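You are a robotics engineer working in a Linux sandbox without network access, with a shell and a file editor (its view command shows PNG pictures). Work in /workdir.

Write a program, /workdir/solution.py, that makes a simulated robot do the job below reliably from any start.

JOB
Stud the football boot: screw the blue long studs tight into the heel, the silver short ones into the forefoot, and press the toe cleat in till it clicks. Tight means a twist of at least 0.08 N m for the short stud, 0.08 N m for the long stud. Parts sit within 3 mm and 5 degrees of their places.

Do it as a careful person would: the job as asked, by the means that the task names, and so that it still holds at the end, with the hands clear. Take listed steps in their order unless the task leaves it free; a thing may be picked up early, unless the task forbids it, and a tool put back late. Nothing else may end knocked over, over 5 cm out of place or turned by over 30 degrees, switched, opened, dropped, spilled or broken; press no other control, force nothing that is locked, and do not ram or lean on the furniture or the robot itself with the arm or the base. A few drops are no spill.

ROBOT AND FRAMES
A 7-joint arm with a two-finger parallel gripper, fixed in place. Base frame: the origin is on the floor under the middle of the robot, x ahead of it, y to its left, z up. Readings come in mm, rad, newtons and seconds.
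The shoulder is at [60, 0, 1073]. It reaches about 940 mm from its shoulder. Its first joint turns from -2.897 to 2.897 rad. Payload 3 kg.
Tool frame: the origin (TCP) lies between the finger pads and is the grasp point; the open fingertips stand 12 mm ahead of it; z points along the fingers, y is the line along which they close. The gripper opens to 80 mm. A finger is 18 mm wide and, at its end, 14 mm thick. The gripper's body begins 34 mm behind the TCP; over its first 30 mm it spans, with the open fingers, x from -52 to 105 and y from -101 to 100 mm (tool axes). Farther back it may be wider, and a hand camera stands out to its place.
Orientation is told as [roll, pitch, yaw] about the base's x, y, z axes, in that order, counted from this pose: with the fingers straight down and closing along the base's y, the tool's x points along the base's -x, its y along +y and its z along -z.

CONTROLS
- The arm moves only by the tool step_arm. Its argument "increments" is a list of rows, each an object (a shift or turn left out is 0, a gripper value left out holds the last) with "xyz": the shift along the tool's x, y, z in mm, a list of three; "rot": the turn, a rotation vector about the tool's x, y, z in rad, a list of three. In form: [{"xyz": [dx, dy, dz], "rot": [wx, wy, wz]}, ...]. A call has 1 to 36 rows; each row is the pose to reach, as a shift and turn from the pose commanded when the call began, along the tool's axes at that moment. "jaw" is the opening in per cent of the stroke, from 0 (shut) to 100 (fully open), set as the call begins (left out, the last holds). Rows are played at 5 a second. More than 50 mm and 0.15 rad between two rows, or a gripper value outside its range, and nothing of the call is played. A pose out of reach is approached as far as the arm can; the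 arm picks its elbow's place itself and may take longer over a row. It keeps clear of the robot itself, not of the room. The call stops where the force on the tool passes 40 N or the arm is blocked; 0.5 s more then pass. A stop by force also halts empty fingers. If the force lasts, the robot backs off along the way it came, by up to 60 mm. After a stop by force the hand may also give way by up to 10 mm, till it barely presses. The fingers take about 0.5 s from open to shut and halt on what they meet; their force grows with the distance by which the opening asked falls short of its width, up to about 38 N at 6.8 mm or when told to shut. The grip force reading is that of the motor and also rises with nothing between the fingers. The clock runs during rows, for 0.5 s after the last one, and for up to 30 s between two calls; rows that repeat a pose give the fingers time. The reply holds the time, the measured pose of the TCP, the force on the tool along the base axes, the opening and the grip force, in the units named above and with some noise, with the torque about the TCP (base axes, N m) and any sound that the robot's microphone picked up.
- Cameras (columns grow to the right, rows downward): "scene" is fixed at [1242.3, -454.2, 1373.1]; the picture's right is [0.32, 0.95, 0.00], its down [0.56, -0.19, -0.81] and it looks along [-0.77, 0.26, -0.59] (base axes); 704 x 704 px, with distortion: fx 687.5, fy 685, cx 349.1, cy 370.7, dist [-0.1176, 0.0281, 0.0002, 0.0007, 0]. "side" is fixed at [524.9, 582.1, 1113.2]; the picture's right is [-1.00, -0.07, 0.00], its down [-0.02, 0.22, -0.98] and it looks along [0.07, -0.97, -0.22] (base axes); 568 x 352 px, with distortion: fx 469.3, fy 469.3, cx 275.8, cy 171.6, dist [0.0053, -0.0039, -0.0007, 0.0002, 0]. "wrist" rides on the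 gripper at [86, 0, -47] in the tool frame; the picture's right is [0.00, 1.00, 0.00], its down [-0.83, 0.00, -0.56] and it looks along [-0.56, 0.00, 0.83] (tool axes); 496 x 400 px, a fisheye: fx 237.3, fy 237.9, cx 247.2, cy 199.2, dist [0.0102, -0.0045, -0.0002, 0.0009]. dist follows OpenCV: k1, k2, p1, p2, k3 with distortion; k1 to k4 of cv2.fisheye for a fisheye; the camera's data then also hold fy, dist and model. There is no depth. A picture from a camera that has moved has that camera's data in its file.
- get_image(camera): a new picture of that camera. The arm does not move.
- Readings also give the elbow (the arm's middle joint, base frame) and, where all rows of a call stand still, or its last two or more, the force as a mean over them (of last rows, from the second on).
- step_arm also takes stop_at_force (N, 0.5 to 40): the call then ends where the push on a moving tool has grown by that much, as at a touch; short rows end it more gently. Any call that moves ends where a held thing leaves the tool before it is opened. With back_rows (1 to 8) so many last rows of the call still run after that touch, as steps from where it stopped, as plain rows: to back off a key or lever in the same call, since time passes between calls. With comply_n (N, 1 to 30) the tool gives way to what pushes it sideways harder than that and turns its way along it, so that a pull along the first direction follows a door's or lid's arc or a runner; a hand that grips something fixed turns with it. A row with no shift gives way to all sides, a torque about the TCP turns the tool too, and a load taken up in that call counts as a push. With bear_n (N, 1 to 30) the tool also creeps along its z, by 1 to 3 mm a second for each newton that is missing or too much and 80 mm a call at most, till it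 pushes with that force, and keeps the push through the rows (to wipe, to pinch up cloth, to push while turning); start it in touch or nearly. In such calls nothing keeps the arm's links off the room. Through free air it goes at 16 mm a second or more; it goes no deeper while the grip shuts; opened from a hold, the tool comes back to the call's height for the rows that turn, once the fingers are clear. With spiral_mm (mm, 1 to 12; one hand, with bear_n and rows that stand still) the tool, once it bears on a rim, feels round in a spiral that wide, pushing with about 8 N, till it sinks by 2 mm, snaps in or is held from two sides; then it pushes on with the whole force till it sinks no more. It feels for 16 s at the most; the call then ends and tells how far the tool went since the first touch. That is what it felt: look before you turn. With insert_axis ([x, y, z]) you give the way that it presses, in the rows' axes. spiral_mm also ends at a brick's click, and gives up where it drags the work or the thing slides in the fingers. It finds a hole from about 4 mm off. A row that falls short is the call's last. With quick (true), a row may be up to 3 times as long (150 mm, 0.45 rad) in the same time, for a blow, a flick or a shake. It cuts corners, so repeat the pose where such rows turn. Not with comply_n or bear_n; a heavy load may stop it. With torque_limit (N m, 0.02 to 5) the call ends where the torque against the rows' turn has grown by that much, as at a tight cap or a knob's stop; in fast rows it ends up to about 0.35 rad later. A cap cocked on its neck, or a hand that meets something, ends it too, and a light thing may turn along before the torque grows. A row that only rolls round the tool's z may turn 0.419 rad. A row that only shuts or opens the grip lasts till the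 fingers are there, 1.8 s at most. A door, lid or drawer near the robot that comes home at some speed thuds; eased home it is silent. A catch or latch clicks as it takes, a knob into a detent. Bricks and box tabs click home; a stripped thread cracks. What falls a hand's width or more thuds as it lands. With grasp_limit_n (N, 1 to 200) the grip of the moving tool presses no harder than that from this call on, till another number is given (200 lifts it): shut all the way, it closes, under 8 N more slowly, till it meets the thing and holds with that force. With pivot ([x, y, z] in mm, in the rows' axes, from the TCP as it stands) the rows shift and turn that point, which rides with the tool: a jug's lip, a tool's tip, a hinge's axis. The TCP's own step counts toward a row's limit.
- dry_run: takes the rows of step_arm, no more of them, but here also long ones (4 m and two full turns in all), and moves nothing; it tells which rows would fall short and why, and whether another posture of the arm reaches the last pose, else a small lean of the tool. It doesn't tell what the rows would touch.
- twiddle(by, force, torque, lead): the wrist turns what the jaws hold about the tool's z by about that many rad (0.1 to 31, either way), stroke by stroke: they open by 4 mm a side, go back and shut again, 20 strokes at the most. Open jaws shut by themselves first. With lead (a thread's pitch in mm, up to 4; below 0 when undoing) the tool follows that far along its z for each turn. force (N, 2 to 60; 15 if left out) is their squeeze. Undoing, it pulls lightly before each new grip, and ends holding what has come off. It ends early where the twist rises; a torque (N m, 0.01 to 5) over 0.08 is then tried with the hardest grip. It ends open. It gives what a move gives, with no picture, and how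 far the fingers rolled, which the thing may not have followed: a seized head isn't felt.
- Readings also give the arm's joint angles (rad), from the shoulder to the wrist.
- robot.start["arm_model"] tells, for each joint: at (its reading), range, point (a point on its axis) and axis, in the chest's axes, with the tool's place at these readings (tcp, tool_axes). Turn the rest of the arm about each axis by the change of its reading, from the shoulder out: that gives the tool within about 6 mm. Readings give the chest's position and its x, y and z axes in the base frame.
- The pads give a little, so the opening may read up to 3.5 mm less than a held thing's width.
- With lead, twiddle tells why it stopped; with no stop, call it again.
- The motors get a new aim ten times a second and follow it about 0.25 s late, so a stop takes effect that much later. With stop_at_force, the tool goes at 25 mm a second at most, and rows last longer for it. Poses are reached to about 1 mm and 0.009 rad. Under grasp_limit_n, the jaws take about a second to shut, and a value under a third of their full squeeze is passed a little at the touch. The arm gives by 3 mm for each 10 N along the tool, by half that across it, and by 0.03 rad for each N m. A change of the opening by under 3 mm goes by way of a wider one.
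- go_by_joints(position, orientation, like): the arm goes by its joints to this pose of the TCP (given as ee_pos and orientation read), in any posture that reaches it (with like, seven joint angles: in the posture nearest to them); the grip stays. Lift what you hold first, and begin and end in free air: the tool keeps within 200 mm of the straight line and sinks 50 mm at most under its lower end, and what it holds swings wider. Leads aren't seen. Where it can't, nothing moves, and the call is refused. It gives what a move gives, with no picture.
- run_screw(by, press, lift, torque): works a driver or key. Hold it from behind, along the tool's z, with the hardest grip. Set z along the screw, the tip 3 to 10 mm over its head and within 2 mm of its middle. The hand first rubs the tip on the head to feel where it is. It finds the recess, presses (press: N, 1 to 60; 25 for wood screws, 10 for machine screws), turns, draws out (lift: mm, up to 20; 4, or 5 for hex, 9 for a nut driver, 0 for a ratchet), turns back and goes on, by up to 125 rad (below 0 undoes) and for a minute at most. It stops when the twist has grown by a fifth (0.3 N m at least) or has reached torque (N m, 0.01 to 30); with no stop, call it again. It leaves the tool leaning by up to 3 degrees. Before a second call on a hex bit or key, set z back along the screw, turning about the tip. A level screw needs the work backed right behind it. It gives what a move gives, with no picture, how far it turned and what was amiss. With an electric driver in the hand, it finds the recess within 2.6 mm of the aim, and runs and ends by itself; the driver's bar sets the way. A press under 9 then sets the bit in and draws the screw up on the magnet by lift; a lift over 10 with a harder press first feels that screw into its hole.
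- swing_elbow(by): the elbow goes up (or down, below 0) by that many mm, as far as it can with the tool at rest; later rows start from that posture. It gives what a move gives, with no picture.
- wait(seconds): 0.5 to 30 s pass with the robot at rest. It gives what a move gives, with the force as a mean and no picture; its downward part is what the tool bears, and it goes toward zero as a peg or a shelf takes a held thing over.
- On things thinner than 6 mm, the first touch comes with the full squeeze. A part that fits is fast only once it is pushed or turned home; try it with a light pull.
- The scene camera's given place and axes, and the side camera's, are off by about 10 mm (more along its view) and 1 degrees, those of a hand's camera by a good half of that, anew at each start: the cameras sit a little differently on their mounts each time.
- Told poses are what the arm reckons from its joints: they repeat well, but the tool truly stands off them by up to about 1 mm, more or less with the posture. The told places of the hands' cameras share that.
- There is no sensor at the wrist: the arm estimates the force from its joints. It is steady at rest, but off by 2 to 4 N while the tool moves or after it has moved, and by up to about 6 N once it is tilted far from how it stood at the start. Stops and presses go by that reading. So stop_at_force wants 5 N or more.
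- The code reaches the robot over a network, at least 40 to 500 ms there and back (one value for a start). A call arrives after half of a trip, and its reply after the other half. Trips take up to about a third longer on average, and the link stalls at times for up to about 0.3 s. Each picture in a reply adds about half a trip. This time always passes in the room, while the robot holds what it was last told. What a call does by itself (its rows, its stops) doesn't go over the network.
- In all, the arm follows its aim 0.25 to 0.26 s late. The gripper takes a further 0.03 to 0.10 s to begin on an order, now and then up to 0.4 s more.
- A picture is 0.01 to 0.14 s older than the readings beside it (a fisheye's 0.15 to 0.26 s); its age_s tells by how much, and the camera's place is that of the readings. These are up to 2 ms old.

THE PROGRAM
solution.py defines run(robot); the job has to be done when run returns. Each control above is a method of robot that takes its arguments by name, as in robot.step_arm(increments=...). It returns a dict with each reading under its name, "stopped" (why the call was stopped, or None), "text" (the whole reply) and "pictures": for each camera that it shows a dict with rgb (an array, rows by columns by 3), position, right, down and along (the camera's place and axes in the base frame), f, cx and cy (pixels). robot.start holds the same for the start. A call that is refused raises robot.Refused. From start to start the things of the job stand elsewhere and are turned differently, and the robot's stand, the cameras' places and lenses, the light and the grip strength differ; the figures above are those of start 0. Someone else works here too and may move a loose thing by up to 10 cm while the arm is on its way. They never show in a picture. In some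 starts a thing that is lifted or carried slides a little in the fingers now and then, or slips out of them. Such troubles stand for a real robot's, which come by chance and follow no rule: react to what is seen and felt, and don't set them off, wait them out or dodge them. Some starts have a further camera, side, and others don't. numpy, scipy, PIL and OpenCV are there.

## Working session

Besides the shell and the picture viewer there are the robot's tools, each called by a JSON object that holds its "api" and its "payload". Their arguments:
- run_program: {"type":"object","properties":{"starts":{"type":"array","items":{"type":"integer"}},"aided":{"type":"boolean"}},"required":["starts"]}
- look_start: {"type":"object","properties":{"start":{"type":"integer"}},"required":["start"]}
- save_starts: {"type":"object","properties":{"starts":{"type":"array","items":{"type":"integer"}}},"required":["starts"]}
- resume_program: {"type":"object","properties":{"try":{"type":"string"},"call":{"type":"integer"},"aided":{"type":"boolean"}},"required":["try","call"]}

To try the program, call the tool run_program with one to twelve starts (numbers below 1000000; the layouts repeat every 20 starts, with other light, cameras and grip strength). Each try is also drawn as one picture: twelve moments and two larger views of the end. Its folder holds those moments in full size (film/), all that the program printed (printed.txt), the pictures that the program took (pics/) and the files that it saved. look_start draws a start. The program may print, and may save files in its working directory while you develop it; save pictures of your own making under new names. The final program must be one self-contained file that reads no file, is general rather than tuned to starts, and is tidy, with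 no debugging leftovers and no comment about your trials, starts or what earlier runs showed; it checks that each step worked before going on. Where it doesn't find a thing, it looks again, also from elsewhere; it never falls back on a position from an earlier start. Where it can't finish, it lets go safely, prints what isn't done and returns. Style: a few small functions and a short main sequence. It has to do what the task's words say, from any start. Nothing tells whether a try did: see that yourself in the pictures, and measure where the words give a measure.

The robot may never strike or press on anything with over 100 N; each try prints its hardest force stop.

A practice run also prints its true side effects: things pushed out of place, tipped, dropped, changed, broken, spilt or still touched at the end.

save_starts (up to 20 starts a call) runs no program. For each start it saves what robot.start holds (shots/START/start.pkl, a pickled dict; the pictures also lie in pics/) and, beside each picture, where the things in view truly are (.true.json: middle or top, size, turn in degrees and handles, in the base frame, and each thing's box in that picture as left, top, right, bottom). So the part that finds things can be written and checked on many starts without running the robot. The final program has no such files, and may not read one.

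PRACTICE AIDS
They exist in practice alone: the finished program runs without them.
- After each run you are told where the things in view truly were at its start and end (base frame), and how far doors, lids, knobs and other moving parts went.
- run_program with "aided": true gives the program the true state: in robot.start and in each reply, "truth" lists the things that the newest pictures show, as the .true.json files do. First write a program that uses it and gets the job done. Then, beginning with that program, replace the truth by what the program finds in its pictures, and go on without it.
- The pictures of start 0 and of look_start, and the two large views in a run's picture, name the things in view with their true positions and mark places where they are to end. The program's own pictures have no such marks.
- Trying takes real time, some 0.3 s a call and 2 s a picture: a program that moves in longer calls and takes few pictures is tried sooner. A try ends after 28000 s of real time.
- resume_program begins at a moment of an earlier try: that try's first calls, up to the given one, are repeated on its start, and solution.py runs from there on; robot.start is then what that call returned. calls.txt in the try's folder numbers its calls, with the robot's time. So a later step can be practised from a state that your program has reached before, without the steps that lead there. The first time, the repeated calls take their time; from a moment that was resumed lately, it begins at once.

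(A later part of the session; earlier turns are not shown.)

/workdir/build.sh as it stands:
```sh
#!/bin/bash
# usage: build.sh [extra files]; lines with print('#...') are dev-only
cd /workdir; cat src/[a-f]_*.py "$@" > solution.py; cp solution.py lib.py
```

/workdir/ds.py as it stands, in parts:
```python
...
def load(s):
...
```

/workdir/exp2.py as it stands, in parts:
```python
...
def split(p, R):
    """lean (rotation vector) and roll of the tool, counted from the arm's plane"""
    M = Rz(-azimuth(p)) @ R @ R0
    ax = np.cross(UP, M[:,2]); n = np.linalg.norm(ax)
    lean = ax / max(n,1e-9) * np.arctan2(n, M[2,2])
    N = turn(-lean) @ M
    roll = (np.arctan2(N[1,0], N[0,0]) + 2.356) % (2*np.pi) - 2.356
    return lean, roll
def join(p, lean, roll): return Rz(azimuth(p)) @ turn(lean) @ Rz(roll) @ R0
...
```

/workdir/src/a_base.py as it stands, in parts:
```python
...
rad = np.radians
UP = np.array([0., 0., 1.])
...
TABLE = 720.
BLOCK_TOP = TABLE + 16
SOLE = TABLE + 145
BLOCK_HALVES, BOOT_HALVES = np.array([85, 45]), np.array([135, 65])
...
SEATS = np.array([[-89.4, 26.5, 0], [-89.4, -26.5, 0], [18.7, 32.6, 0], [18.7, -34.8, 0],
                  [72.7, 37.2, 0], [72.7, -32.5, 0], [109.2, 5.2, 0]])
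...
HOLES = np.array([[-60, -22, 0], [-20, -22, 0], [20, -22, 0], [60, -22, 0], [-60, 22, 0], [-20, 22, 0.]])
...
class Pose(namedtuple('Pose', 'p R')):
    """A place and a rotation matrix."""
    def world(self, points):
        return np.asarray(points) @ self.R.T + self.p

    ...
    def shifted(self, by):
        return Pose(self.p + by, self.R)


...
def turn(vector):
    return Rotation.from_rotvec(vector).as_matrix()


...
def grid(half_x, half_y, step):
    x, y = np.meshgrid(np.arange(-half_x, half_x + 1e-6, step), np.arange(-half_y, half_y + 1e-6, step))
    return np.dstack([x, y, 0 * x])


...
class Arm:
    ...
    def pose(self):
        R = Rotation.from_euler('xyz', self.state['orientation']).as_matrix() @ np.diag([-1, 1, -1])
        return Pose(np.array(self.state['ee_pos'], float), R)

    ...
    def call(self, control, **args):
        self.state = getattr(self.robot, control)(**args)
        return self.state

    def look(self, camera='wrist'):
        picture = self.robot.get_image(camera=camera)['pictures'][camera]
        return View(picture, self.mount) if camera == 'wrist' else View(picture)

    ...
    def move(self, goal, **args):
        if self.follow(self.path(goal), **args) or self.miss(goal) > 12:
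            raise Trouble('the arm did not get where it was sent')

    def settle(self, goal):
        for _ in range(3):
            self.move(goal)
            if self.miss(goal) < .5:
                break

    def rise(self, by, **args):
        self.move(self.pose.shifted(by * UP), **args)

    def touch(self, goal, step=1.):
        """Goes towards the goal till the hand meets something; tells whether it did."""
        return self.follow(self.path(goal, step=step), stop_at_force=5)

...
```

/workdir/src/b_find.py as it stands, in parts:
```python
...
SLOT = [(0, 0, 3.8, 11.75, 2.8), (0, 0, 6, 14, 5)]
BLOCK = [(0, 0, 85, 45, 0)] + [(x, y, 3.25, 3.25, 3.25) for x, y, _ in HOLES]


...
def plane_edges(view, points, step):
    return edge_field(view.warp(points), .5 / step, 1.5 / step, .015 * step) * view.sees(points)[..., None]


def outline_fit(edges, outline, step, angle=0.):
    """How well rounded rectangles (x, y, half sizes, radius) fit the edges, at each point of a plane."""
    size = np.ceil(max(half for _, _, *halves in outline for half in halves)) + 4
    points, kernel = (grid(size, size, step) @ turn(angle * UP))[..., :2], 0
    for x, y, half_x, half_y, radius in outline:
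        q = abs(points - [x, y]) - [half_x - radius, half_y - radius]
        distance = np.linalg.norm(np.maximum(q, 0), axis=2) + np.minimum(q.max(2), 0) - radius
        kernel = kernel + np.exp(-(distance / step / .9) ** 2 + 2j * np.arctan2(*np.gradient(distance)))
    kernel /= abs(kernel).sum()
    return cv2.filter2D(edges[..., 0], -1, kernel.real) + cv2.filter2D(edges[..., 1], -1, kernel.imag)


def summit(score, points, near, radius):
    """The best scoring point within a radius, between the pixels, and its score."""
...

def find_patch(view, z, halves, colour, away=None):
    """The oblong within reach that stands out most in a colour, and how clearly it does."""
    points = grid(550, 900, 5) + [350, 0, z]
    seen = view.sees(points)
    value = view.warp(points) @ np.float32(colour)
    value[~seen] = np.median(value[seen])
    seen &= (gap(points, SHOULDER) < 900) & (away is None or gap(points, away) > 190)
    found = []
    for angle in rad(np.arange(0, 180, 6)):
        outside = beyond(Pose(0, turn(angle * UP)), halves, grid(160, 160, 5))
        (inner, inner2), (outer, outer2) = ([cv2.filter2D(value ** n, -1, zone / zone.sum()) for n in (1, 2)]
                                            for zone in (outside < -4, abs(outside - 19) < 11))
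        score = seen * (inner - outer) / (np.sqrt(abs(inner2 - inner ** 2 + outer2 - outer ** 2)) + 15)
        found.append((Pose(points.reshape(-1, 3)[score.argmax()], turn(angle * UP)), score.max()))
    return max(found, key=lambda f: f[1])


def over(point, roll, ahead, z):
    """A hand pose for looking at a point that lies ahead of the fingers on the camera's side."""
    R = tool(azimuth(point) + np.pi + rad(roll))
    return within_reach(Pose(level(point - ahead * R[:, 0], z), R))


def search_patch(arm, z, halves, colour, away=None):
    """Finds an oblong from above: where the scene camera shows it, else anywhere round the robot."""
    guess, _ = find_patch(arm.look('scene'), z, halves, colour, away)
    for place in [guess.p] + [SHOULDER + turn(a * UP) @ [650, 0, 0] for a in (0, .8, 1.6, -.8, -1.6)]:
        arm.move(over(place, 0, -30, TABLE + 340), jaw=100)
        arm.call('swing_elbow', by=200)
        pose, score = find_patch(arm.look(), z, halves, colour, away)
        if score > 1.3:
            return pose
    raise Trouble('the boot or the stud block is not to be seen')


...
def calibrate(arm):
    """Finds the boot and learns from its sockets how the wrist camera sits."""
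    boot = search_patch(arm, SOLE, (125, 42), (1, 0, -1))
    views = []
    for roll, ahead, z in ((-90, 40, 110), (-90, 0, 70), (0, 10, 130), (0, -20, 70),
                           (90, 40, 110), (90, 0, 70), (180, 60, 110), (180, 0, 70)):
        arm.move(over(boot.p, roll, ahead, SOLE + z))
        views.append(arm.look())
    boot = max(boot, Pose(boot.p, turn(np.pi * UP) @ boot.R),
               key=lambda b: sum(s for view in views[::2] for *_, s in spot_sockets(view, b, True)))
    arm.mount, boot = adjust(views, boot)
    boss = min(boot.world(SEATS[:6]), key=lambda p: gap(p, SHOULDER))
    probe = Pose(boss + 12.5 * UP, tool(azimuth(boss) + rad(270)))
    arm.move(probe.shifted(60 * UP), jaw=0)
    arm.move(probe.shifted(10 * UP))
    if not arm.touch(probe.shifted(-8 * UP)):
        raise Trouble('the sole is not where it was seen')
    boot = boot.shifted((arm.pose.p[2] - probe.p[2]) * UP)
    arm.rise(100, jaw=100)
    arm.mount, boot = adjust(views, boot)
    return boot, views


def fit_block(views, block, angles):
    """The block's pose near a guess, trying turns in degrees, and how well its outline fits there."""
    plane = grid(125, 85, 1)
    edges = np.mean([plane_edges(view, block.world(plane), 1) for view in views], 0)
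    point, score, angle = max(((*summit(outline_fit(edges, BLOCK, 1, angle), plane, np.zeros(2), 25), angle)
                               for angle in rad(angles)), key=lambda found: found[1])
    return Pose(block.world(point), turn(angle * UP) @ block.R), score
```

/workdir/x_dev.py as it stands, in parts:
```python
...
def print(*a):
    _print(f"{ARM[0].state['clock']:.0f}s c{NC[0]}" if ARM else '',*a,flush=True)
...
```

View /workdir/runs/025_start86/film.png

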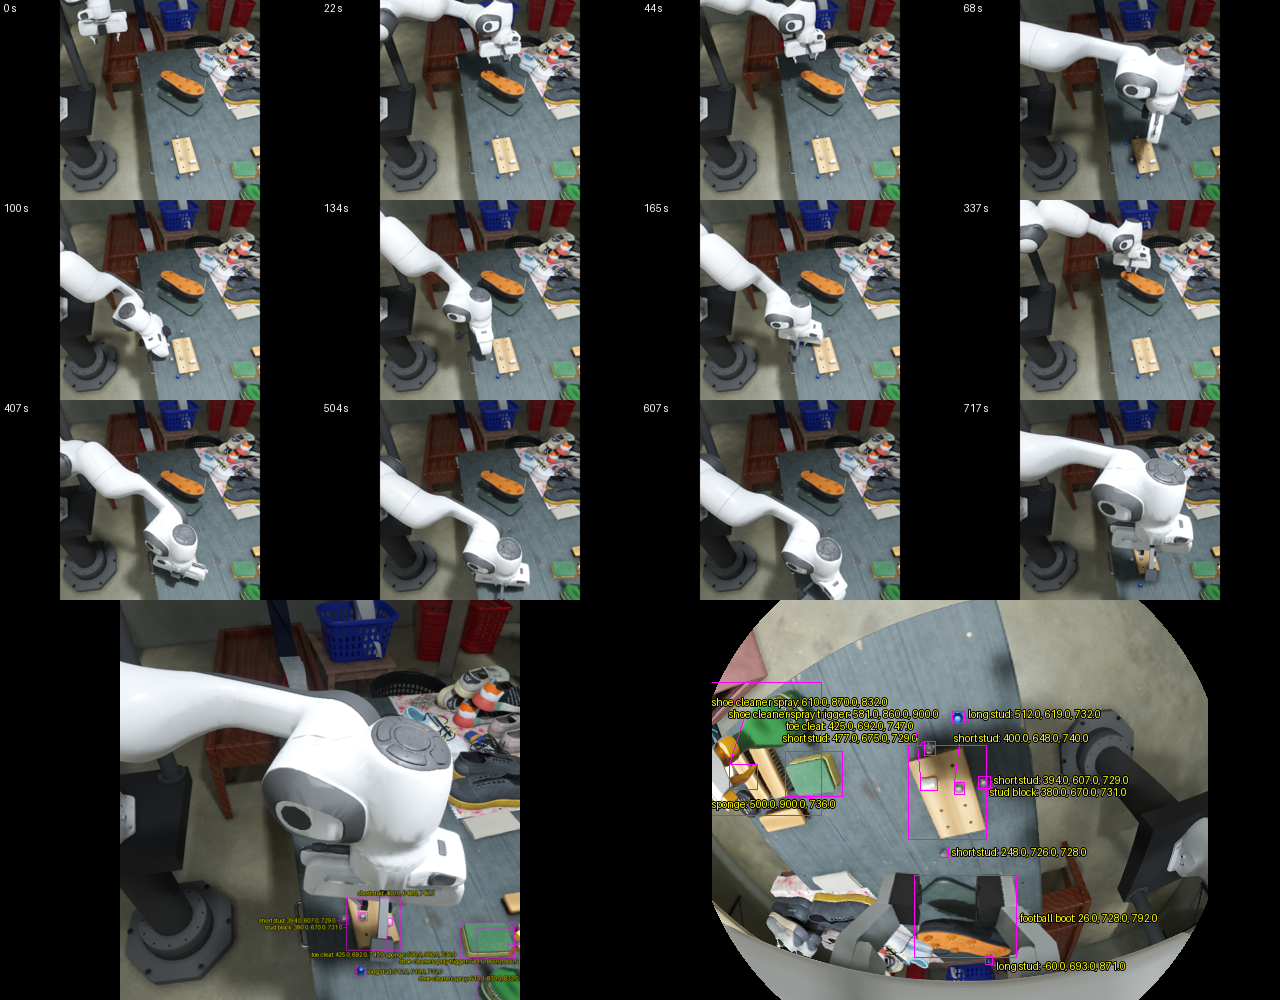

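```bash
cd /workdir
cat > moved.py <<'EOF'
import pickle,glob,sys,numpy as np
for d in sorted(sum([glob.glob(f'runs/{p}*') for p in sys.argv[1:]],[])):
    try: L=pickle.load(open(d+'/log.pkl','rb'))
    except Exception as e: print(d,e); continue
    known=[]; out=[]
    for i,e in enumerate(L):
        for t in e.get('truth') or []:
            c=np.array(t.get('middle') or t.get('top') or t.get('centre'),float)
            if not any(n==t['name'] and np.linalg.norm(c-p)<4 for n,p in known):
                cnt=sum(n==t['name'] for n,p in known); lim={'long stud':2,'short stud':4}.get(t['name'],1)
                if cnt>=lim: out.append((i,t['name'],c.tolist()))
                known.append((t['name'],c))
    print(d,out[:6])
EOF
python -c "
import pickle
L=pickle.load(open('runs/025_start81/log.pkl','rb')); print(len(L)); print(L[30]['truth'][:3])"; python moved.py 022 023 024
```

```text
96
[{'name': 'football boot', 'centre': [414.0, 445.0, 792.0], 'size': [269.0, 130.0, 145.0], 'yaw': 71.0, 'tilt': 0, 'foot_top_z': [720.0, 865.0]}, {'name': 'short stud', 'centre': [553.0, 291.0, 729.0], 'size': [16.0, 19.0, 18.0], 'yaw': 55.0, 'tilt': 0, 'foot_top_z': [720.0, 738.0]}, {'name': 'short stud', 'centre': [494.0, 237.0, 729.0], 'size': [16.0, 19.0, 18.0], 'yaw': 45.0, 'tilt': 0, 'foot_top_z': [720.0, 738.0]}]Traceback (most recent call last):
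  File "/workdir/moved.py", line 7, in <module>
    for t in e.get('truth') or []:
             ^^^^^
AttributeError: 'str' object has no attribute 'get'
```

```bash
cd /workdir && F='^(ee_pos|orientation|contact_force|wrist_torque|gripper_|joint|elbow|chest|stopped in)'; grep -v '#survey' runs/025_start81/printed.txt | grep -Ev "$F" | awk '!/#seen/ || $NF>0.5' | cut -c1-200 | sed -n '50,63p'; sed -n 78,100p runs/025_start86/calls.txt; grep '#survey' runs/025_start8[16]/printed.txt | cut -c1-700
```

```text
627s c210 #touched [-0.   0.5 -0.3]
631s c214 #width 17.6 expected 18.5 force 44.6
635s c217 #stopped stopped in row 12: the held thing left the tool; the commanded pose is now the measured one [681.7, 95.6, 758.2] 0.0
635s c217 the arm did not get where it was sent; trying again
635s c217 # clock: 634.9
675s c238 #block 0.88 [-0.4  0.2  0. ]
675s c238 #spots [('l', 0.45), ('s', 0.22), ('s', 0.19), ('s', 0.18), ('s', 0.18)]
675s c238 #seen long stud 90 [675.  147.7 728. ] 312 0.86
675s c238 #grip 3.29 margin 2.2 angles [-44.  -0.  -0.] in hand [-3.  -1.6  5. ] open 32.4 release 0
715s c246 #width 17.2 expected 22.4 force 43.3
725s c254 #set down True [ 0.3  0.1 -0.4] 17.2
741s c263 #spots [('l', 0.45), ('s', 0.23), ('s', 0.22), ('s', 0.2), ('s', 0.17)]
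741s c263 #seen long stud 90 [696.6 107.3 728. ] 373 0.95
741s c263 #grip 1.64 margin 3.5 angles [-57. -32.  -0.] in hand [ 0. -0.  9.] open 28.5 release 52
78 157.9 s step_arm
79 159.7 s step_arm
80 161.5 s step_arm
81 162.3 s step_arm
82 163.2 s step_arm
83 164.0 s step_arm
84 165.0 s step_arm
85 165.8 s step_arm
86 165.9 s get_image
87 170.8 s step_arm
88 171.6 s step_arm
89 172.4 s step_arm
90 173.3 s step_arm
91 173.4 s get_image
92 174.9 s step_arm
93 177.2 s step_arm
94 235.8 s twiddle
95 286.4 s twiddle
96 337.1 s twiddle
97 351.8 s twiddle
98 366.4 s twiddle
99 367.4 s step_arm
100 373.6 s step_arm
runs/025_start81/printed.txt:69s c39 #survey [('s', 0.98, [704.0, 210.0]), ('s', 0.7, [493.0, 237.0]), ('l', 0.6, [665.0, 121.0]), ('s', 0.53, [590.0, 135.0]), ('l', 0.43, [617.0, 103.0]), ('s', 0.4, [552.0, 294.0]), ('s', 0.38, [668.0, 236.0]), ('s', 0.32, [644.0, 187.0]), ('s', 0.2, [451.0, 135.0]), ('s', 0.2, [737.0, 268.0]), ('s', 0.2, [672.0, 218.0]), ('s', 0.19, [520.0, 100.0]), ('s', 0.19, [353.0, 238.0]), ('s', 0.19, [758.0, 245.0]), ('s', 0.19, [566.0, 127.0]), ('s', 0.19, [459.0, 161.0]), ('s', 0.19, [444.0, 151.0]), ('s', 0.18, [644.0, 300.0]), ('s', 0.18, [503.0, 90.0]), ('s', 0.18, [769.0, 232.0]), ('s', 0.17, [574.0, 247.0]), ('s', 0.17, [714.0, 259.0])]
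runs/025_start81/printed.txt:404s c112 #survey [('s', 0.97, [704.0, 210.0]), ('s', 0.62, [493.0, 237.0]), ('s', 0.52, [591.0, 136.0]), ('s', 0.45, [551.0, 293.0]), ('l', 0.44, [672.0, 97.0]), ('s', 0.39, [668.0, 236.0]), ('s', 0.32, [644.0, 187.0]), ('s', 0.21, [452.0, 134.0]), ('s', 0.2, [459.0, 161.0]), ('s', 0.2, [737.0, 268.0]), ('s', 0.19, [674.0, 220.0]), ('s', 0.19, [565.0, 127.0]), ('s', 0.19, [520.0, 100.0]), ('s', 0.18, [644.0, 300.0]), ('s', 0.18, [507.0, 276.0]), ('s', 0.18, [519.0, 296.0]), ('s', 0.17, [524.0, 216.0]), ('s', 0.17, [756.0, 246.0])]
runs/025_start81/printed.txt:526s c170 #survey [('s', 1.01, [704.0, 210.0]), ('s', 0.66, [493.0, 237.0]), ('l', 0.63, [625.0, 144.0]), ('s', 0.51, [591.0, 136.0]), ('s', 0.47, [552.0, 293.0]), ('s', 0.39, [668.0, 236.0]), ('s', 0.29, [644.0, 187.0]), ('s', 0.2, [737.0, 268.0]), ('s', 0.2, [503.0, 250.0]), ('s', 0.19, [460.0, 160.0]), ('s', 0.18, [645.0, 300.0]), ('s', 0.18, [566.0, 126.0]), ('s', 0.18, [521.0, 99.0]), ('s', 0.18, [673.0, 219.0]), ('s', 0.18, [769.0, 233.0]), ('s', 0.18, [354.0, 238.0]), ('s', 0.17, [508.0, 274.0]), ('s', 0.17, [519.0, 295.0]), ('s', 0.17, [524.0, 216.0]), ('s', 0.17, [453.0, 133.0])]
runs/025_start81/printed.txt:657s c231 #survey [('s', 0.97, [704.0, 210.0]), ('s', 0.63, [493.0, 237.0]), ('s', 0.54, [591.0, 136.0]), ('s', 0.43, [552.0, 294.0]), ('l', 0.41, [677.0, 142.0]), ('s', 0.37, [668.0, 236.0]), ('s', 0.29, [643.0, 186.0]), ('s', 0.2, [737.0, 268.0]), ('s', 0.2, [524.0, 217.0]), ('s', 0.2, [674.0, 219.0]), ('s', 0.19, [508.0, 274.0]), ('s', 0.18, [520.0, 295.0]), ('s', 0.18, [519.0, 100.0]), ('s', 0.18, [566.0, 127.0]), ('s', 0.18, [460.0, 160.0]), ('s', 0.18, [353.0, 239.0]), ('s', 0.17, [612.0, 390.0]), ('s', 0.17, [451.0, 141.0]), ('s', 0.17, [510.0, 231.0]), ('s', 0.17, [644.0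, 300.0])]
runs/025_start81/printed.txt:1070s c331 #survey [('s', 0.96, [705.0, 210.0]), ('s', 0.68, [493.0, 237.0]), ('s', 0.5, [591.0, 135.0]), ('s', 0.41, [552.0, 294.0]), ('s', 0.38, [668.0, 236.0]), ('s', 0.32, [644.0, 187.0]), ('s', 0.28, [661.0, 227.0]), ('s', 0.21, [498.0, 252.0]), ('s', 0.2, [738.0, 268.0]), ('s', 0.2, [511.0, 271.0]), ('s', 0.2, [518.0, 295.0]), ('s', 0.2, [452.0, 134.0]), ('s', 0.2, [674.0, 219.0]), ('s', 0.19, [645.0, 300.0]), ('s', 0.19, [565.0, 126.0]), ('s', 0.18, [520.0, 100.0]), ('s', 0.18, [524.0, 217.0]), ('s', 0.18, [528.0, 283.0]), ('s', 0.18, [509.0, 230.0])]
runs/025_start81/printed.txt:1085s c337 #survey [('s', 0.91, [705.0, 210.0]), ('s', 0.76, [492.0, 237.0]), ('s', 0.51, [590.0, 134.0]), ('s', 0.48, [552.0, 294.0]), ('s', 0.33, [644.0, 188.0]), ('s', 0.3, [485.0, 138.0]), ('s', 0.29, [418.0, 169.0]), ('s', 0.28, [669.0, 236.0]), ('s', 0.25, [660.0, 227.0]), ('s', 0.21, [576.0, 246.0]), ('s', 0.21, [661.0, -35.0]), ('s', 0.2, [714.0, 438.0]), ('s', 0.2, [521.0, 291.0]), ('s', 0.2, [735.0, 266.0]), ('s', 0.19, [476.0, 357.0]), ('s', 0.18, [368.0, 220.0]), ('s', 0.18, [597.0, 259.0]), ('s', 0.18, [368.0, 262.0]), ('s', 0.18, [471.0, 123.0]), ('s', 0.18, [470.0, 152.0]), ('s', 0.18, [436.0, 186.0]), ('s', 0.17, [773.0, 34.0]), ('s', 0.17, [634.0
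runs/025_start81/printed.txt:1099s c343 #survey [('s', 0.21, [661.0, -35.0]), ('s', 0.2, [735.0, 266.0]), ('s', 0.17, [773.0, 34.0]), ('s', 0.17, [634.0, -8.0]), ('s', 0.53, [495.0, 235.0]), ('s', 0.48, [554.0, 291.0]), ('s', 0.33, [692.0, 217.0]), ('s', 0.31, [660.0, 241.0]), ('s', 0.3, [642.0, 190.0]), ('s', 0.27, [648.0, 199.0]), ('s', 0.23, [510.0, 460.0]), ('l', 0.23, [295.0, 494.0]), ('s', 0.23, [660.0, 186.0]), ('s', 0.22, [395.0, 202.0]), ('s', 0.21, [672.0, 233.0]), ('s', 0.21, [449.0, 150.0]), ('s', 0.21, [274.0, 306.0]), ('l', 0.2, [302.0, 504.0]), ('s', 0.2, [368.0, 255.0]), ('s', 0.19, [319.0, 268.0]), ('s', 0.19, [501.0, 477.0]), ('s', 0.19, [520.0, 106.0]), ('s', 0.19, [304.0,
runs/025_start81/printed.txt:1134s c355 #survey [('s', 0.21, [661.0, -35.0]), ('s', 0.2, [735.0, 266.0]), ('s', 0.17, [773.0, 34.0]), ('s', 0.17, [634.0, -8.0]), ('s', 0.33, [692.0, 217.0]), ('s', 0.31, [660.0, 241.0]), ('s', 0.3, [642.0, 190.0]), ('s', 0.27, [648.0, 199.0]), ('s', 0.23, [660.0, 186.0]), ('s', 0.21, [672.0, 233.0]), ('s', 0.21, [449.0, 150.0]), ('s', 0.19, [520.0, 106.0]), ('s', 0.18, [731.0, 274.0]), ('s', 0.37, [509.0, 602.0]), ('s', 0.35, [492.0, 251.0]), ('s', 0.32, [342.0, 672.0]), ('s', 0.3, [658.0, 390.0]), ('s', 0.26, [555.0, 289.0]), ('s', 0.24, [255.0, 591.0]), ('s', 0.24, [410.0, 192.0]), ('s', 0.24, [406.0, 295.0]), ('s', 0.24, [218.0, 442.0]), ('s', 0.23, [376.0
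runs/025_start81/printed.txt:1149s c362 #survey [('s', 0.21, [661.0, -35.0]), ('s', 0.2, [735.0, 266.0]), ('s', 0.17, [773.0, 34.0]), ('s', 0.17, [634.0, -8.0]), ('s', 0.33, [692.0, 217.0]), ('s', 0.31, [660.0, 241.0]), ('s', 0.3, [642.0, 190.0]), ('s', 0.27, [648.0, 199.0]), ('s', 0.23, [660.0, 186.0]), ('s', 0.21, [672.0, 233.0]), ('s', 0.21, [449.0, 150.0]), ('s', 0.19, [520.0, 106.0]), ('s', 0.18, [731.0, 274.0]), ('s', 0.35, [492.0, 251.0]), ('s', 0.3, [658.0, 390.0]), ('s', 0.26, [555.0, 289.0]), ('s', 0.24, [410.0, 192.0]), ('s', 0.24, [406.0, 295.0]), ('s', 0.21, [389.0, 303.0]), ('s', 0.21, [346.0, 275.0]), ('s', 0.21, [620.0, 385.0]), ('s', 0.2, [546.0, 302.0]), ('s', 0.2, [492.0, 
runs/025_start86/printed.txt:68s c39 #survey [('s', 0.65, [280.0, 657.0]), ('l', 0.57, [304.0, 597.0]), ('s', 0.52, [401.0, 647.0]), ('s', 0.47, [396.0, 605.0]), ('s', 0.44, [481.0, 674.0]), ('l', 0.41, [476.0, 614.0]), ('s', 0.27, [426.0, 684.0]), ('s', 0.24, [426.0, 697.0]), ('s', 0.19, [354.0, 769.0]), ('s', 0.19, [415.0, 587.0]), ('s', 0.19, [435.0, 809.0]), ('s', 0.18, [257.0, 809.0]), ('s', 0.18, [465.0, 807.0]), ('s', 0.17, [425.0, 786.0])]
```

```bash
cd /workdir && cat ds.py | head -30; cat > moved.py <<'EOF'
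import pickle,glob,sys,numpy as np
for d in sorted(sum([glob.glob(f'runs/{p}*') for p in sys.argv[1:]],[])):
    try: L=pickle.load(open(d+'/log.pkl','rb'))
    except Exception as e: print(d,e); continue
    if isinstance(L,dict): L=L['log'] if 'log' in L else [v for v in L.values() if isinstance(v,list)][0]
    known=[]; out=[]
    for i,e in enumerate(L):
        if not isinstance(e,dict): continue
        for t in e.get('truth') or []:
            c=np.array(t.get('centre') or t.get('top'),float)
            if not any(n==t['name'] and np.linalg.norm(c-p)<4 for n,p in known):
                cnt=sum(n==t['name'] for n,p in known); lim={'long stud':2,'short stud':4}.get(t['name'],1)
                if cnt>=lim: out.append((i,t['name'],c.tolist()))
                known.append((t['name'],c))
    print(d,len(L),out[:12])
EOF
python moved.py 022 023 024 025
```

```text
import pickle,glob,json
from lib import *
def load(s):
    d=pickle.load(open(sorted(glob.glob(f'runs/02[234]_start{s}/log.pkl'))[-1],'rb'))
    d['views']=[View(l['pic'],d['mount']) for l in d['log'][-4:]]
    d['boot']=Pose(*d['boot']); d['block']=Pose(*d['block'])
    T={}
    for l in d['log']:
        for t in l['truth'] or []:
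            T[(t['name'],tuple(np.round(np.array(t.get('centre',[0,0,0]))/15)))]=t
    d['truth']=list(T.values())
    d['parts']=[t for t in d['log'][-1]['truth'] if t['name'] in STEPS]
    return d
runs/022_start69 16 []
runs/022_start74 16 []
runs/023_start60 16 []
runs/023_start61 16 []
runs/023_start62 16 []
runs/023_start63 16 []
runs/023_start64 16 []
runs/023_start65 16 [(2, 'black canvas shoe', [465.0, 975.0, 764.0])]
runs/023_start66 16 []
runs/023_start67 16 []
runs/023_start68 16 []
runs/024_start70 16 []
runs/024_start71 16 []
runs/024_start72 16 []
runs/024_start73 16 []
runs/024_start75 16 []
runs/024_start76 16 [(3, 'black canvas shoe', [240.0, 918.0, 764.0])]
runs/024_start77 16 []
runs/024_start78 16 []
runs/024_start79 16 []
runs/025_start81 96 [(19, 'long stud', [667.0, 118.0, 753.0]), (20, 'long stud', [674.0, 94.0, 728.0]), (23, 'long stud', [617.0, 102.0, 757.0]), (24, 'long stud', [360.0, 368.0, 894.0]), (25, 'long stud', [360.0, 369.0, 871.0]), (37, 'long stud', [674.0, 94.0, 754.0]), (38, 'long stud', [681.0, 93.0, 732.0]), (41, 'long stud', [681.0, 93.0, 757.0]), (42, 'long stud', [626.0, 143.0, 744.0]), (51, 'long stud', [625.0, 144.0, 770.0]), (56, 'long stud', [676.0, 144.0, 728.0]), (65, 'long stud', [678.0, 141.0, 753.0])]
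runs/025_start86 50 [(19, 'short stud', [248.0, 726.0, 728.0]), (19, 'long stud', [304.0, 601.0, 752.0]), (20, 'long stud', [303.0, 574.0, 732.0]), (23, 'long stud', [303.0, 573.0, 757.0]), (24, 'long stud', [-59.0, 694.0, 896.0]), (25, 'long stud', [-60.0, 693.0, 871.0]), (28, 'long stud', [475.0, 615.0, 756.0]), (30, 'long stud', [514.0, 618.0, 732.0]), (33, 'long stud', [515.0, 617.0, 757.0]), (43, 'long stud', [511.0, 617.0, 758.0])]
```

```bash
cd /workdir && python -c "
import pickle
L=pickle.load(open('runs/025_start86/log.pkl','rb'))
for i in (15,16,17,18,19,20):
    print(i,L[i]['call'],L[i]['who'],L[i]['pose'][0].round(),[(t['centre'],t['tilt'],t['yaw']) for t in L[i]['truth'] if t['name']=='short stud' and t['centre'][0]<300])
"
```

```text
15 39 find_block/__init__ [391. 684. 965.] [([280.0, 658.0, 729.0], 0, 110.0)]
16 41 look_round/inspect [286. 579. 791.] [([280.0, 658.0, 729.0], 0, 110.0)]
17 43 look_round/inspect [296. 621. 790.] [([280.0, 658.0, 729.0], 0, 110.0)]
18 45 look_round/inspect [328. 591. 790.] [([280.0, 658.0, 729.0], 0, 110.0)]
19 57 take/fetch [304. 597. 760.] [([248.0, 726.0, 728.0], 90, -62.0)]
20 71 look_round/inspect [328. 567. 790.] [([248.0, 726.0, 728.0], 90, -62.0)]
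```

```bash
cd /workdir && cat > x_exp.py <<'EOF'

def run(robot):
    arm=Arm(robot); arm.call('wait',seconds=.5)
    goal=arm.pose.shifted(-18*UP)
    def brief(r): return ' | '.join(l for l in r['text'].split('\n') if not l.startswith(('chest','joint','elbow','orient','wrist_t')))
    for d,force in (((0,0),8),((2,0),8),((0,3),8),((-3.5,0),8),((0,-2),5),((1,1),5)):
        g=goal.shifted(np.array([*d,0.]))
        arm.settle(g.shifted(8*UP))
        arm.touch(g.shifted(-8*UP))
        print(d,'contact',(arm.pose.p-goal.p).round(1))
        r=arm.call('step_arm',increments=[{}]*3,bear_n=force,spiral_mm=5)
        print((arm.pose.p-goal.p).round(1),brief(r))
        r=robot.get_image(camera='wrist'); print([(t['centre'],t['tilt']) for t in r['truth'] if t['name']=='long stud' and t['centre'][2]>800],[t['centre'] for t in r['truth'] if 'boot' in t['name']])
        arm.rise(12)
EOF
./build.sh x_exp.py; (for i in $(seq 1 40); do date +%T; ps aux --sort=-rss | head -4 | cut -c1-200; sleep 10; done > /tmp/mon.txt 2>&1 &) 
```

```text
(no output)
```

{"api": "resume_program", "payload": {"try": "025_start86", "call": 90, "aided": true}}

```text
start 86: the program crashed; ended at 232 s after 32 calls; force stops 0; side effects: boot stud is still touched; picture: runs/026_start86/film.png
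truly, at the start (base frame, mm): football boot middle [26.0, 728.0, 792.0], turned 38.0 degrees; short stud middle [280.0, 658.0, 729.0], turned 110.0 degrees; short stud middle [394.0, 607.0, 729.0], turned -8.0 degrees; short stud middle [400.0, 648.0, 740.0], turned 0.0 degrees; short stud middle [477.0, 675.0, 729.0], turned 72.0 degrees; long stud middle [304.0, 601.0, 728.0], turned -97.0 degrees; long stud middle [475.0, 616.0, 732.0], turned 177.0 degrees; toe cleat middle [425.0, 692.0, 747.0], turned 0.0 degrees
truly, at the end (base frame, mm): football boot middle [27.0, 727.0, 792.0], turned 39.0 degrees; short stud middle [248.0, 726.0, 728.0], turned -62.0 degrees; short stud middle [394.0, 607.0, 729.0], turned -8.0 degrees; short stud middle [400.0, 648.0, 740.0], turned 0.0 degrees; short stud middle [477.0, 675.0, 729.0], turned 72.0 degrees; long stud middle [-59.0, 691.0, 876.0], turned 129.0 degrees; long stud middle [475.0, 616.0, 732.0], turned 177.0 degrees; toe cleat middle [425.0, 692.0, 747.0], turned 0.0 degrees; bamboo lacing stick middle [-75.0, 920.0, 722.0], turned 155.0 degrees; white sneaker middle [-195.0, 1041.0, 773.0], turned 36.0 degrees; striped lace middle [-247.0, 1029.0, 750.0]
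truly, parts that move: shoe cleaner spray trigger turns from 0 (shut) to 20 (open) degrees: -0 at the start, -0 to -0 on the way, -0 at the end
ed in row 3: it sank and bears again, or is held from two sides; the commanded pose is now the measured one
[([-60.0, 693.0, 876.0], 0)] [[26.0, 728.0, 792.0]]
(2, 0) contact [ 2.   0.4 -0.1]
[-0.3 -0.6 -1.1] clock: 195.7 | ee_pos: [-59.9, 692.2, 883.2] | contact_force: [0.0, 1.1, -1.5] | mean force: [-1.48, -0.45, 7.29] | gripper_width: 15.5 | gripper_force: 34.9 | the tool went since the first touch: [-2.1, -1.1, -0.9] | stopped in row 3: it sank and bears again, or is held from two sides; the commanded pose is now the measured one
[([-60.0, 693.0, 876.0], 0)] [[27.0, 728.0, 792.0]]
(0, 3) contact [0.1 3.1 0.5]
[-0.1 -0.4 -0.5] clock: 207.6 | ee_pos: [-59.7, 692.4, 883.8] | contact_force: [0.8, 0.8, 0.9] | mean force: [0.83, 0.01, 7.07] | gripper_width: 15.2 | gripper_force: 34.5 | the tool went since the first touch: [-0.3, -3.8, -0.3] | stopped in row 3: it sank and bears again, or is held from two sides; the commanded pose is now the measured one
[([-60.0, 693.0, 876.0], 0)] [[27.0, 728.0, 792.0]]
(-3.5, 0) contact [-3.8  0.5  0.3]
[-0.1 -0.5 -0.1] clock: 221.6 | ee_pos: [-59.7, 692.3, 884.2] | contact_force: [-0.7, 0.5, 0.1] | mean force: [1.38, 0.58, 6.65] | gripper_width: 15.2 | gripper_force: 35.0 | the tool went since the first touch: [4.1, -1.0, -0.7] | stopped in row 3: it sank and bears again, or is held from two sides; the commanded pose is now the measured one
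[([-60.0, 693.0, 876.0], 0)] [[27.0, 728.0, 792.0]]
(0, -2) contact [ 0.1 -1.7 -0.1]
[ 0.1 -1.8 -0.1] clock: 231.2 | ee_pos: [-59.5, 691.0, 884.2] | contact_force: [0.5, 0.9, -0.1] | mean force: [0.64, 2.29, 3.78] | gripper_width: 15.2 | gripper_force: 34.5 | the tool went since the first touch: [0.0, 0.0, 0.0] | stopped in row 3: it sank and bears again, or is held from two sides; the commanded pose is now the measured one
[([-59.0, 692.0, 876.0], 0)] [[27.0, 727.0, 792.0]]
Traceback (most recent call last):
  File "solution.py", line 981, in run
    arm.rise(12)
    ~~~~~~~~^^^^
  File "solution.py", line 242, in rise
    self.move(self.pose.shifted(by * UP), **args)
    ~~~~~~~~~^^^^^^^^^^^^^^^^^^^^^^^^^^^^^^^^^^^^
  File "solution.py", line 233, in move
    raise Trouble('the arm did not get where it was sent')
<run_path>.Trouble: the arm did not get where it was sent
```

```bash
cd /workdir && cut -c1-330 runs/026_start86/printed.txt | head -4; tail -30 /tmp/mon.txt | cut -c1-180; tail -8 runs/026_start86/calls.txt; ls runs/026_start86 runs/026_start86/pics | tail -20
```

```text
(0, 0) contact [-0.6 -0.5 -1.4]
[-0.6 -0.5 -1.5] clock: 182.9 | ee_pos: [-60.2, 692.3, 882.8] | contact_force: [-0.1, 2.0, 0.2] | mean force: [1.03, -1.17, 7.68] | gripper_width: 15.5 | gripper_force: 34.6 | the tool went since the first touch: [0.0, 0.0, -0.1] | stopped in row 3: it sank and bears again, or is held from two sides; the commanded pose is now th
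[([-60.0, 693.0, 876.0], 0)] [[26.0, 728.0, 792.0]]
(2, 0) contact [ 2.   0.4 -0.1]
19:29:02
USER       PID %CPU %MEM    VSZ   RSS TTY      STAT START   TIME COMMAND
19:29:12
USER       PID %CPU %MEM    VSZ   RSS TTY      STAT START   TIME COMMAND
19:29:22
USER       PID %CPU %MEM    VSZ   RSS TTY      STAT START   TIME COMMAND
root         1  0.3  0.3  66568 14164 ?        S<Ll 15:23   0:52 /process_api --firecracker-init --addr 0.0.0.0:2024 --max-ws-buffer-size 32768 --block-local-connections --log-vsoc
19:29:32
USER       PID %CPU %MEM    VSZ   RSS TTY      STAT START   TIME COMMAND
root         1  0.3  0.3  66568 14164 ?        S<Ll 15:23   0:52 /process_api --firecracker-init --addr 0.0.0.0:2024 --max-ws-buffer-size 32768 --block-local-connections --log-vsoc
19:29:42
USER       PID %CPU %MEM    VSZ   RSS TTY      STAT START   TIME COMMAND
root         1  0.3  0.3  66568 14164 ?        S<Ll 15:23   0:52 /process_api --firecracker-init --addr 0.0.0.0:2024 --max-ws-buffer-size 32768 --block-local-connections --log-vsoc
19:29:52
USER       PID %CPU %MEM    VSZ   RSS TTY      STAT START   TIME COMMAND
root         1  0.3  0.3  66568 14164 ?        S<Ll 15:23   0:52 /process_api --firecracker-init --addr 0.0.0.0:2024 --max-ws-buffer-size 32768 --block-local-connections --log-vsoc
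115 222.6 s step_arm
116 223.3 s step_arm
117 224.3 s step_arm
118 225.1 s step_arm
119 227.6 s step_arm
120 231.2 s step_arm
121 231.3 s get_image
122 232.2 s step_arm
runs/026_start86:
calls.txt
film
film.png
pics
printed.txt
solution.py

runs/026_start86/pics:
116_wrist.json
116_wrist.png
125_wrist.json
125_wrist.png
131_wrist.json
131_wrist.png
139_wrist.json
139_wrist.png
146_wrist.json
146_wrist.png
```

View /workdir/runs/026_start86/film.png

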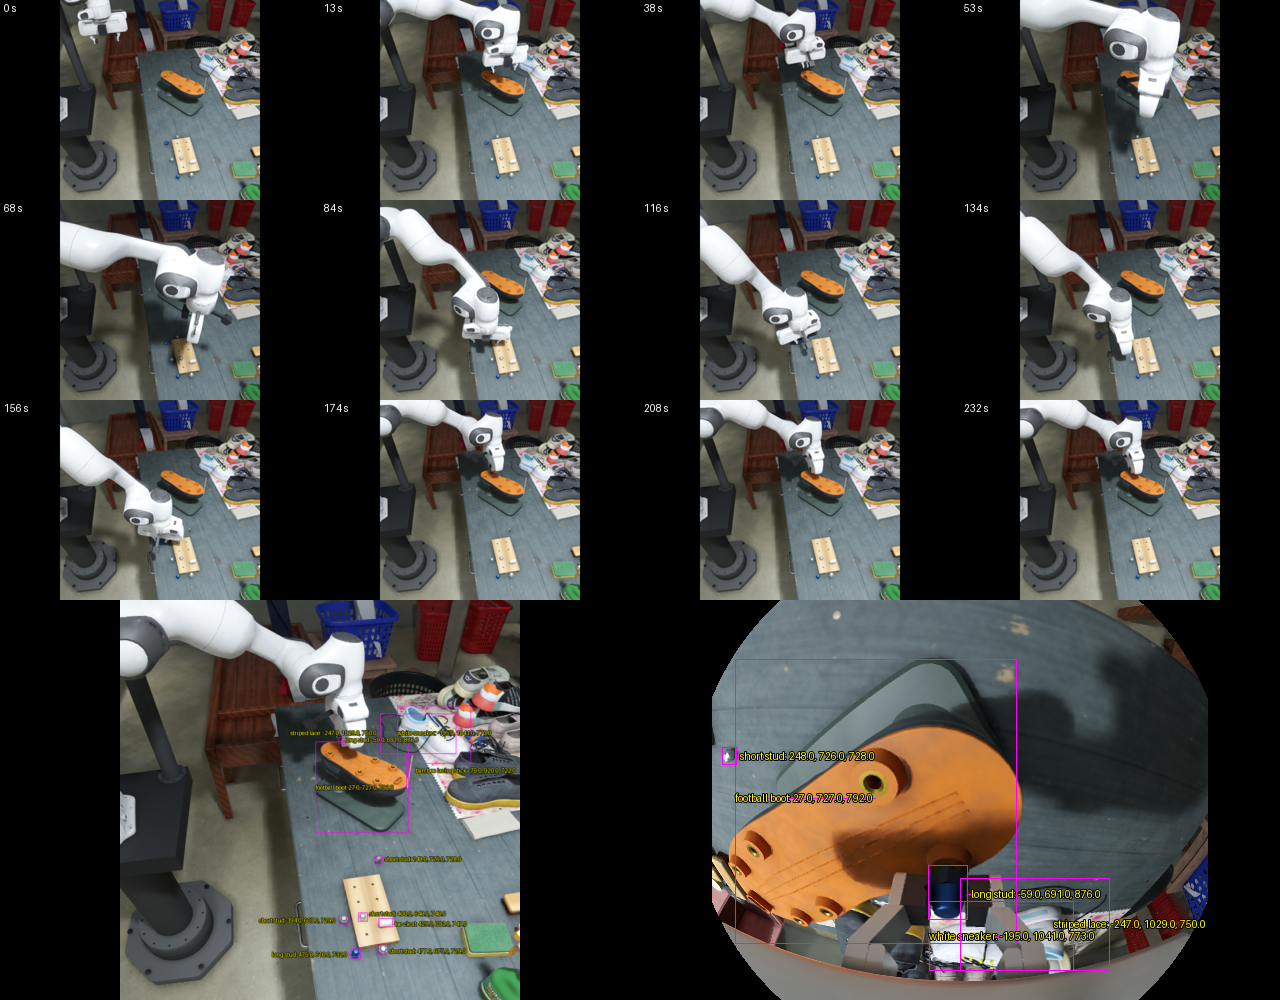

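View /workdir/runs/026_start86/pics/146_wrist.png

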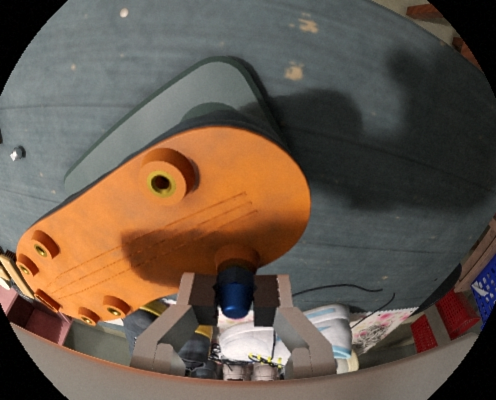

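```bash
cd /workdir && cat > x_exp.py <<'EOF'

def run(robot):
    arm=Arm(robot); arm.call('wait',seconds=.5)
    goal=arm.pose.shifted(-18*UP)
    def brief(r): return ' | '.join(l for l in r['text'].split('\n') if not l.startswith(('chest','joint','elbow','orient','wrist_t','clock','gripper_f')))[:330]
    for d,force in (((0,0),8),((2,0),8),((0,3),8),((-3.5,0),8),((0,-2),5),((1,1),5),((-2,-2),5),((3,0),4)):
        g=goal.shifted(np.array([*d,0.]))
        arm.settle(g.shifted(8*UP))
        arm.touch(g.shifted(-8*UP))
        c=(arm.pose.p-goal.p).round(1)
        r=arm.call('step_arm',increments=[{}]*3,bear_n=force,spiral_mm=5)
        print(d,c,(arm.pose.p-goal.p).round(1),r['stopped'][:50],r.get('the tool went since the first touch'))
        r=robot.get_image(camera='wrist'); print([(t['centre'],t['tilt']) for t in r['truth'] if t['name']=='long stud' and t['centre'][2]>800],[(t['centre'],t['yaw']) for t in r['truth'] if 'boot' in t['name']])
        try: arm.rise(12)
        except Trouble:
            print('FAIL',brief(arm.state)); arm.call('wait',seconds=1); print(brief(arm.state))
            try: arm.rise(12)
            except Trouble: print('FAIL2',brief(arm.state)); return
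EOF
./build.sh x_exp.py
```

```text
(no output)
```

{"api": "resume_program", "payload": {"try": "025_start86", "call": 90, "aided": true}}

```text
start 86: the program ran to its end; ended at 273 s after 55 calls; force stops 0; side effects: boot stud is still touched; picture: runs/027_start86/film.png
truly, at the start (base frame, mm): football boot middle [26.0, 728.0, 792.0], turned 38.0 degrees; short stud middle [280.0, 658.0, 729.0], turned 110.0 degrees; short stud middle [394.0, 607.0, 729.0], turned -8.0 degrees; short stud middle [400.0, 648.0, 740.0], turned 0.0 degrees; short stud middle [477.0, 675.0, 729.0], turned 72.0 degrees; long stud middle [304.0, 601.0, 728.0], turned -97.0 degrees; long stud middle [475.0, 616.0, 732.0], turned 177.0 degrees; toe cleat middle [425.0, 692.0, 747.0], turned 0.0 degrees
truly, at the end (base frame, mm): football boot middle [27.0, 727.0, 792.0], turned 39.0 degrees; short stud middle [248.0, 726.0, 728.0], turned -62.0 degrees; short stud middle [394.0, 607.0, 729.0], turned -8.0 degrees; short stud middle [400.0, 648.0, 740.0], turned 0.0 degrees; short stud middle [477.0, 675.0, 729.0], turned 72.0 degrees; long stud middle [-60.0, 691.0, 888.0], turned 130.0 degrees; long stud middle [475.0, 616.0, 732.0], turned 177.0 degrees; toe cleat middle [425.0, 692.0, 747.0], turned 0.0 degrees; bamboo lacing stick middle [-75.0, 920.0, 722.0], turned 155.0 degrees; white sneaker middle [-195.0, 1041.0, 773.0], turned 36.0 degrees; striped lace middle [-247.0, 1029.0, 750.0]
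(0, 0) [-0.7 -0.1 -1.6] [-0.7 -0.1 -1.8] stopped in row 3: it sank and bears again, or is h [0.0, 0.0, -0.1]
[([-60.0, 693.0, 876.0], 0)] [([26.0, 728.0, 792.0], 38.0)]
(2, 0) [ 0.  -0.9 -0.2] [ 0.1 -1.  -0.3] stopped in row 3: it sank and bears again, or is h [0.0, -0.1, 0.0]
[([-60.0, 693.0, 876.0], 0)] [([27.0, 728.0, 792.0], 39.0)]
(0, 3) [-0.2  3.3  0.6] [ 0.  -0.7 -0.2] stopped in row 3: it sank and bears again, or is h [0.3, -4.3, -0.7]
[([-59.0, 693.0, 876.0], 0)] [([27.0, 728.0, 792.0], 39.0)]
(-3.5, 0) [-4.2 -0.1  0.4] [ 0.2 -0.7 -0.1] stopped in row 3: it sank and bears again, or is h [4.1, -0.9, -0.7]
[([-60.0, 693.0, 876.0], 0)] [([27.0, 728.0, 792.0], 39.0)]
(0, -2) [ 0.2 -1.5 -0.3] [ 0.2 -1.5 -0.3] stopped in row 3: it sank and bears again, or is h [0.0, 0.0, 0.0]
[([-59.0, 692.0, 876.0], 0)] [([27.0, 728.0, 792.0], 39.0)]
(1, 1) [1.2 1.3 0.7] [ 0.1 -1.2 -0.1] stopped in row 3: it sank and bears again, or is h [-1.1, -2.5, -0.6]
[([-59.0, 692.0, 876.0], 0)] [([27.0, 728.0, 792.0], 39.0)]
(-2, -2) [-0.4 -1.3 -0.1] [-0.3 -1.4 -0.1] stopped in row 3: it sank and bears again, or is h [0.0, 0.0, 0.0]
[([-60.0, 692.0, 876.0], 0)] [([26.0, 727.0, 792.0], 39.0)]
(3, 0) [ 3.2 -0.4  0.5] [-0.1 -1.9 -0.1] stopped in row 3: it sank and bears again, or is h [-3.4, -1.4, -0.7]
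[([-60.0, 691.0, 876.0], 0)] [([27.0, 727.0, 792.0], 39.0)]
```

```bash
cd /workdir
sed -n 1,16p src/d_bench.py; python - <<'EOF'
import re
def sub(f,a,b,n=1):
    s=open(f).read(); assert s.count(a)>=1,(f,a); open(f,'w').write(s.replace(a,b) if n==0 else s.replace(a,b,n))
b='src/b_find.py'
sub(b,"""BLOCK = [(0, 0, 85, 45, 0)] + [(x, y, 3.25, 3.25, 3.25) for x, y, _ in HOLES]
""","""Oblong = namedtuple('Oblong', 'top halves colour outline')
BLOCK = Oblong(BLOCK_TOP, BLOCK_HALVES, (1, .3, -.6), [(0, 0, 85, 45, 0)] + [(x, y, *[3.25] * 3) for x, y, _ in HOLES])
BOOT = Oblong(SOLE, (125, 42), (1, 0, -1), [(x, y, r, r, r) for x, y, _ in SEATS[:6] for r in (3.7, 5.3, 9)]
              + [(*SEATS[6, :2], *sizes) for _, _, *sizes in SLOT])
""")
sub(b,"""    size = np.ceil(max(half for _, _, *halves in outline for half in halves)) + 4
    points, kernel = (grid(size, size, step) @ turn(angle * UP))[..., :2], 0""",
"""    size = np.ceil(max(np.hypot(x, y) + max(halves) for x, y, *halves in outline)) + 4
    points, kernel = (grid(size, size, step) @ turn(angle * UP))[..., :2], 0""")
sub(b,"""def find_patch(view, z, halves, colour, away=None):
    \"\"\"The oblong within reach that stands out most in a colour, and how clearly it does.\"\"\"
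    points = grid(550, 900, 5) + [350, 0, z]""","""def find_patch(view, oblong, away):
    \"\"\"The oblong within reach that stands out most in its colour, and how clearly it does.\"\"\"
    points = grid(550, 900, 5) + [350, 0, oblong.top]""")
sub(b,"np.float32(colour)","np.float32(oblong.colour)")
sub(b,"turn(angle * UP)), halves, grid(160","turn(angle * UP)), oblong.halves, grid(160")
sub(b,"""def search_patch(arm, z, halves, colour, away=None):""","""def search_patch(arm, oblong, away=None):""")
sub(b,"find_patch(arm.look('scene'), z, halves, colour, away)","find_patch(arm.look('scene'), oblong, away)")
sub(b,"""    guess, _ = find_patch(arm.look('scene')""","""    arm.rise(max(TABLE + 260 - arm.pose.p[2], 0))
    guess, _ = find_patch(arm.look('scene')""")
sub(b,"find_patch(arm.look(), z, halves, colour, away)","find_patch(arm.look(), oblong, away)")
sub(b,"search_patch(arm, SOLE, (125, 42), (1, 0, -1))","search_patch(arm, BOOT)")
s=open(b).read(); s=s[:s.index('def fit_block')]+'''def fit_oblong(views, oblong, guess, angles):
    """The pose of the block or the boot near a guess, trying turns in degrees, and how well its outline fits."""
    plane = grid(150, 85, 1)
    edges = np.mean([plane_edges(view, guess.world(plane), 1) for view in views], 0)
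    point, score, angle = max(((*summit(outline_fit(edges, oblong.outline, 1, a), plane, np.zeros(2), 25), a)
                               for a in rad(angles)), key=lambda found: found[1])
    return Pose(guess.world(point), turn(angle * UP) @ guess.R), score


def look_down(arm, point):
    """Pictures of a place from high enough to clear everything, from four sides."""
    views = []
    for roll in (-90, 0, 90, 180):
        arm.move(over(point, roll, -15, TABLE + 245))
        views.append(arm.look())
    return views


def find_oblong(arm, oblong, away=None):
    guess = search_patch(arm, oblong, away)
    views = look_down(arm, guess.p)
    pose, score = fit_oblong(views, oblong, guess, np.add.outer([0, 180], np.arange(-8, 9)).ravel())
    print('#oblong', pose.p.round(1), round(score, 2))
    return pose, views


'''
open(b,'w').write(s)
EOF
tail -c 300 src/c_parts.py; head -c 200 src/c_parts.py
```

```text
# ---------------------------------------------------------------- keeping clear of what is on the table

def box(x, y, z, step):
    return np.array(list(product(*(np.linspace(a, b, int((b - a) / step) + 2) for a, b in (x, y, z)))))


FINGER = np.vstack([box((-9, 9), (0, 14), (-10, 12), 4), box((-9, 9), (0, 26), (-34, -10), 8)])
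HAND = np.vstack([box((-26, 26), (-102, 102), (-100, -36), 14), box((-52, -20), (-20, 20), (-85, -45), 14),
                  box((20, 100), (-22, 22), (-90, -50), 14), box((-65, 65), (-65, 65), (-260, -100), 28)])
BALL = np.array([unit(corner) for corner in box((-1, 1), (-1, 1), (-1, -.01), .6)])
CHART_CORNER, CHART_SIZE = np.array([-1100, -1200]), 2400


def body(pose, opening):
_TOP - 5.5, BLOCK_TOP))
    if gap(block.world(BLOCK_SLOT), point) < 12:
        guesses.append(('toe cleat', 0, BLOCK_TOP + 1, BLOCK_TOP + 7))
    return max((fit_part(kind, tilt, level(point, foot), views, floor) for kind, tilt, foot, floor in guesses),
               key=lambda part: part.score)


# ---------------------------------------------------------------- the studs and the cleat

FOOT = 9.5  # from a part's origin, where it is held, down to the end of its pin or tongue
Part = namedtup
```

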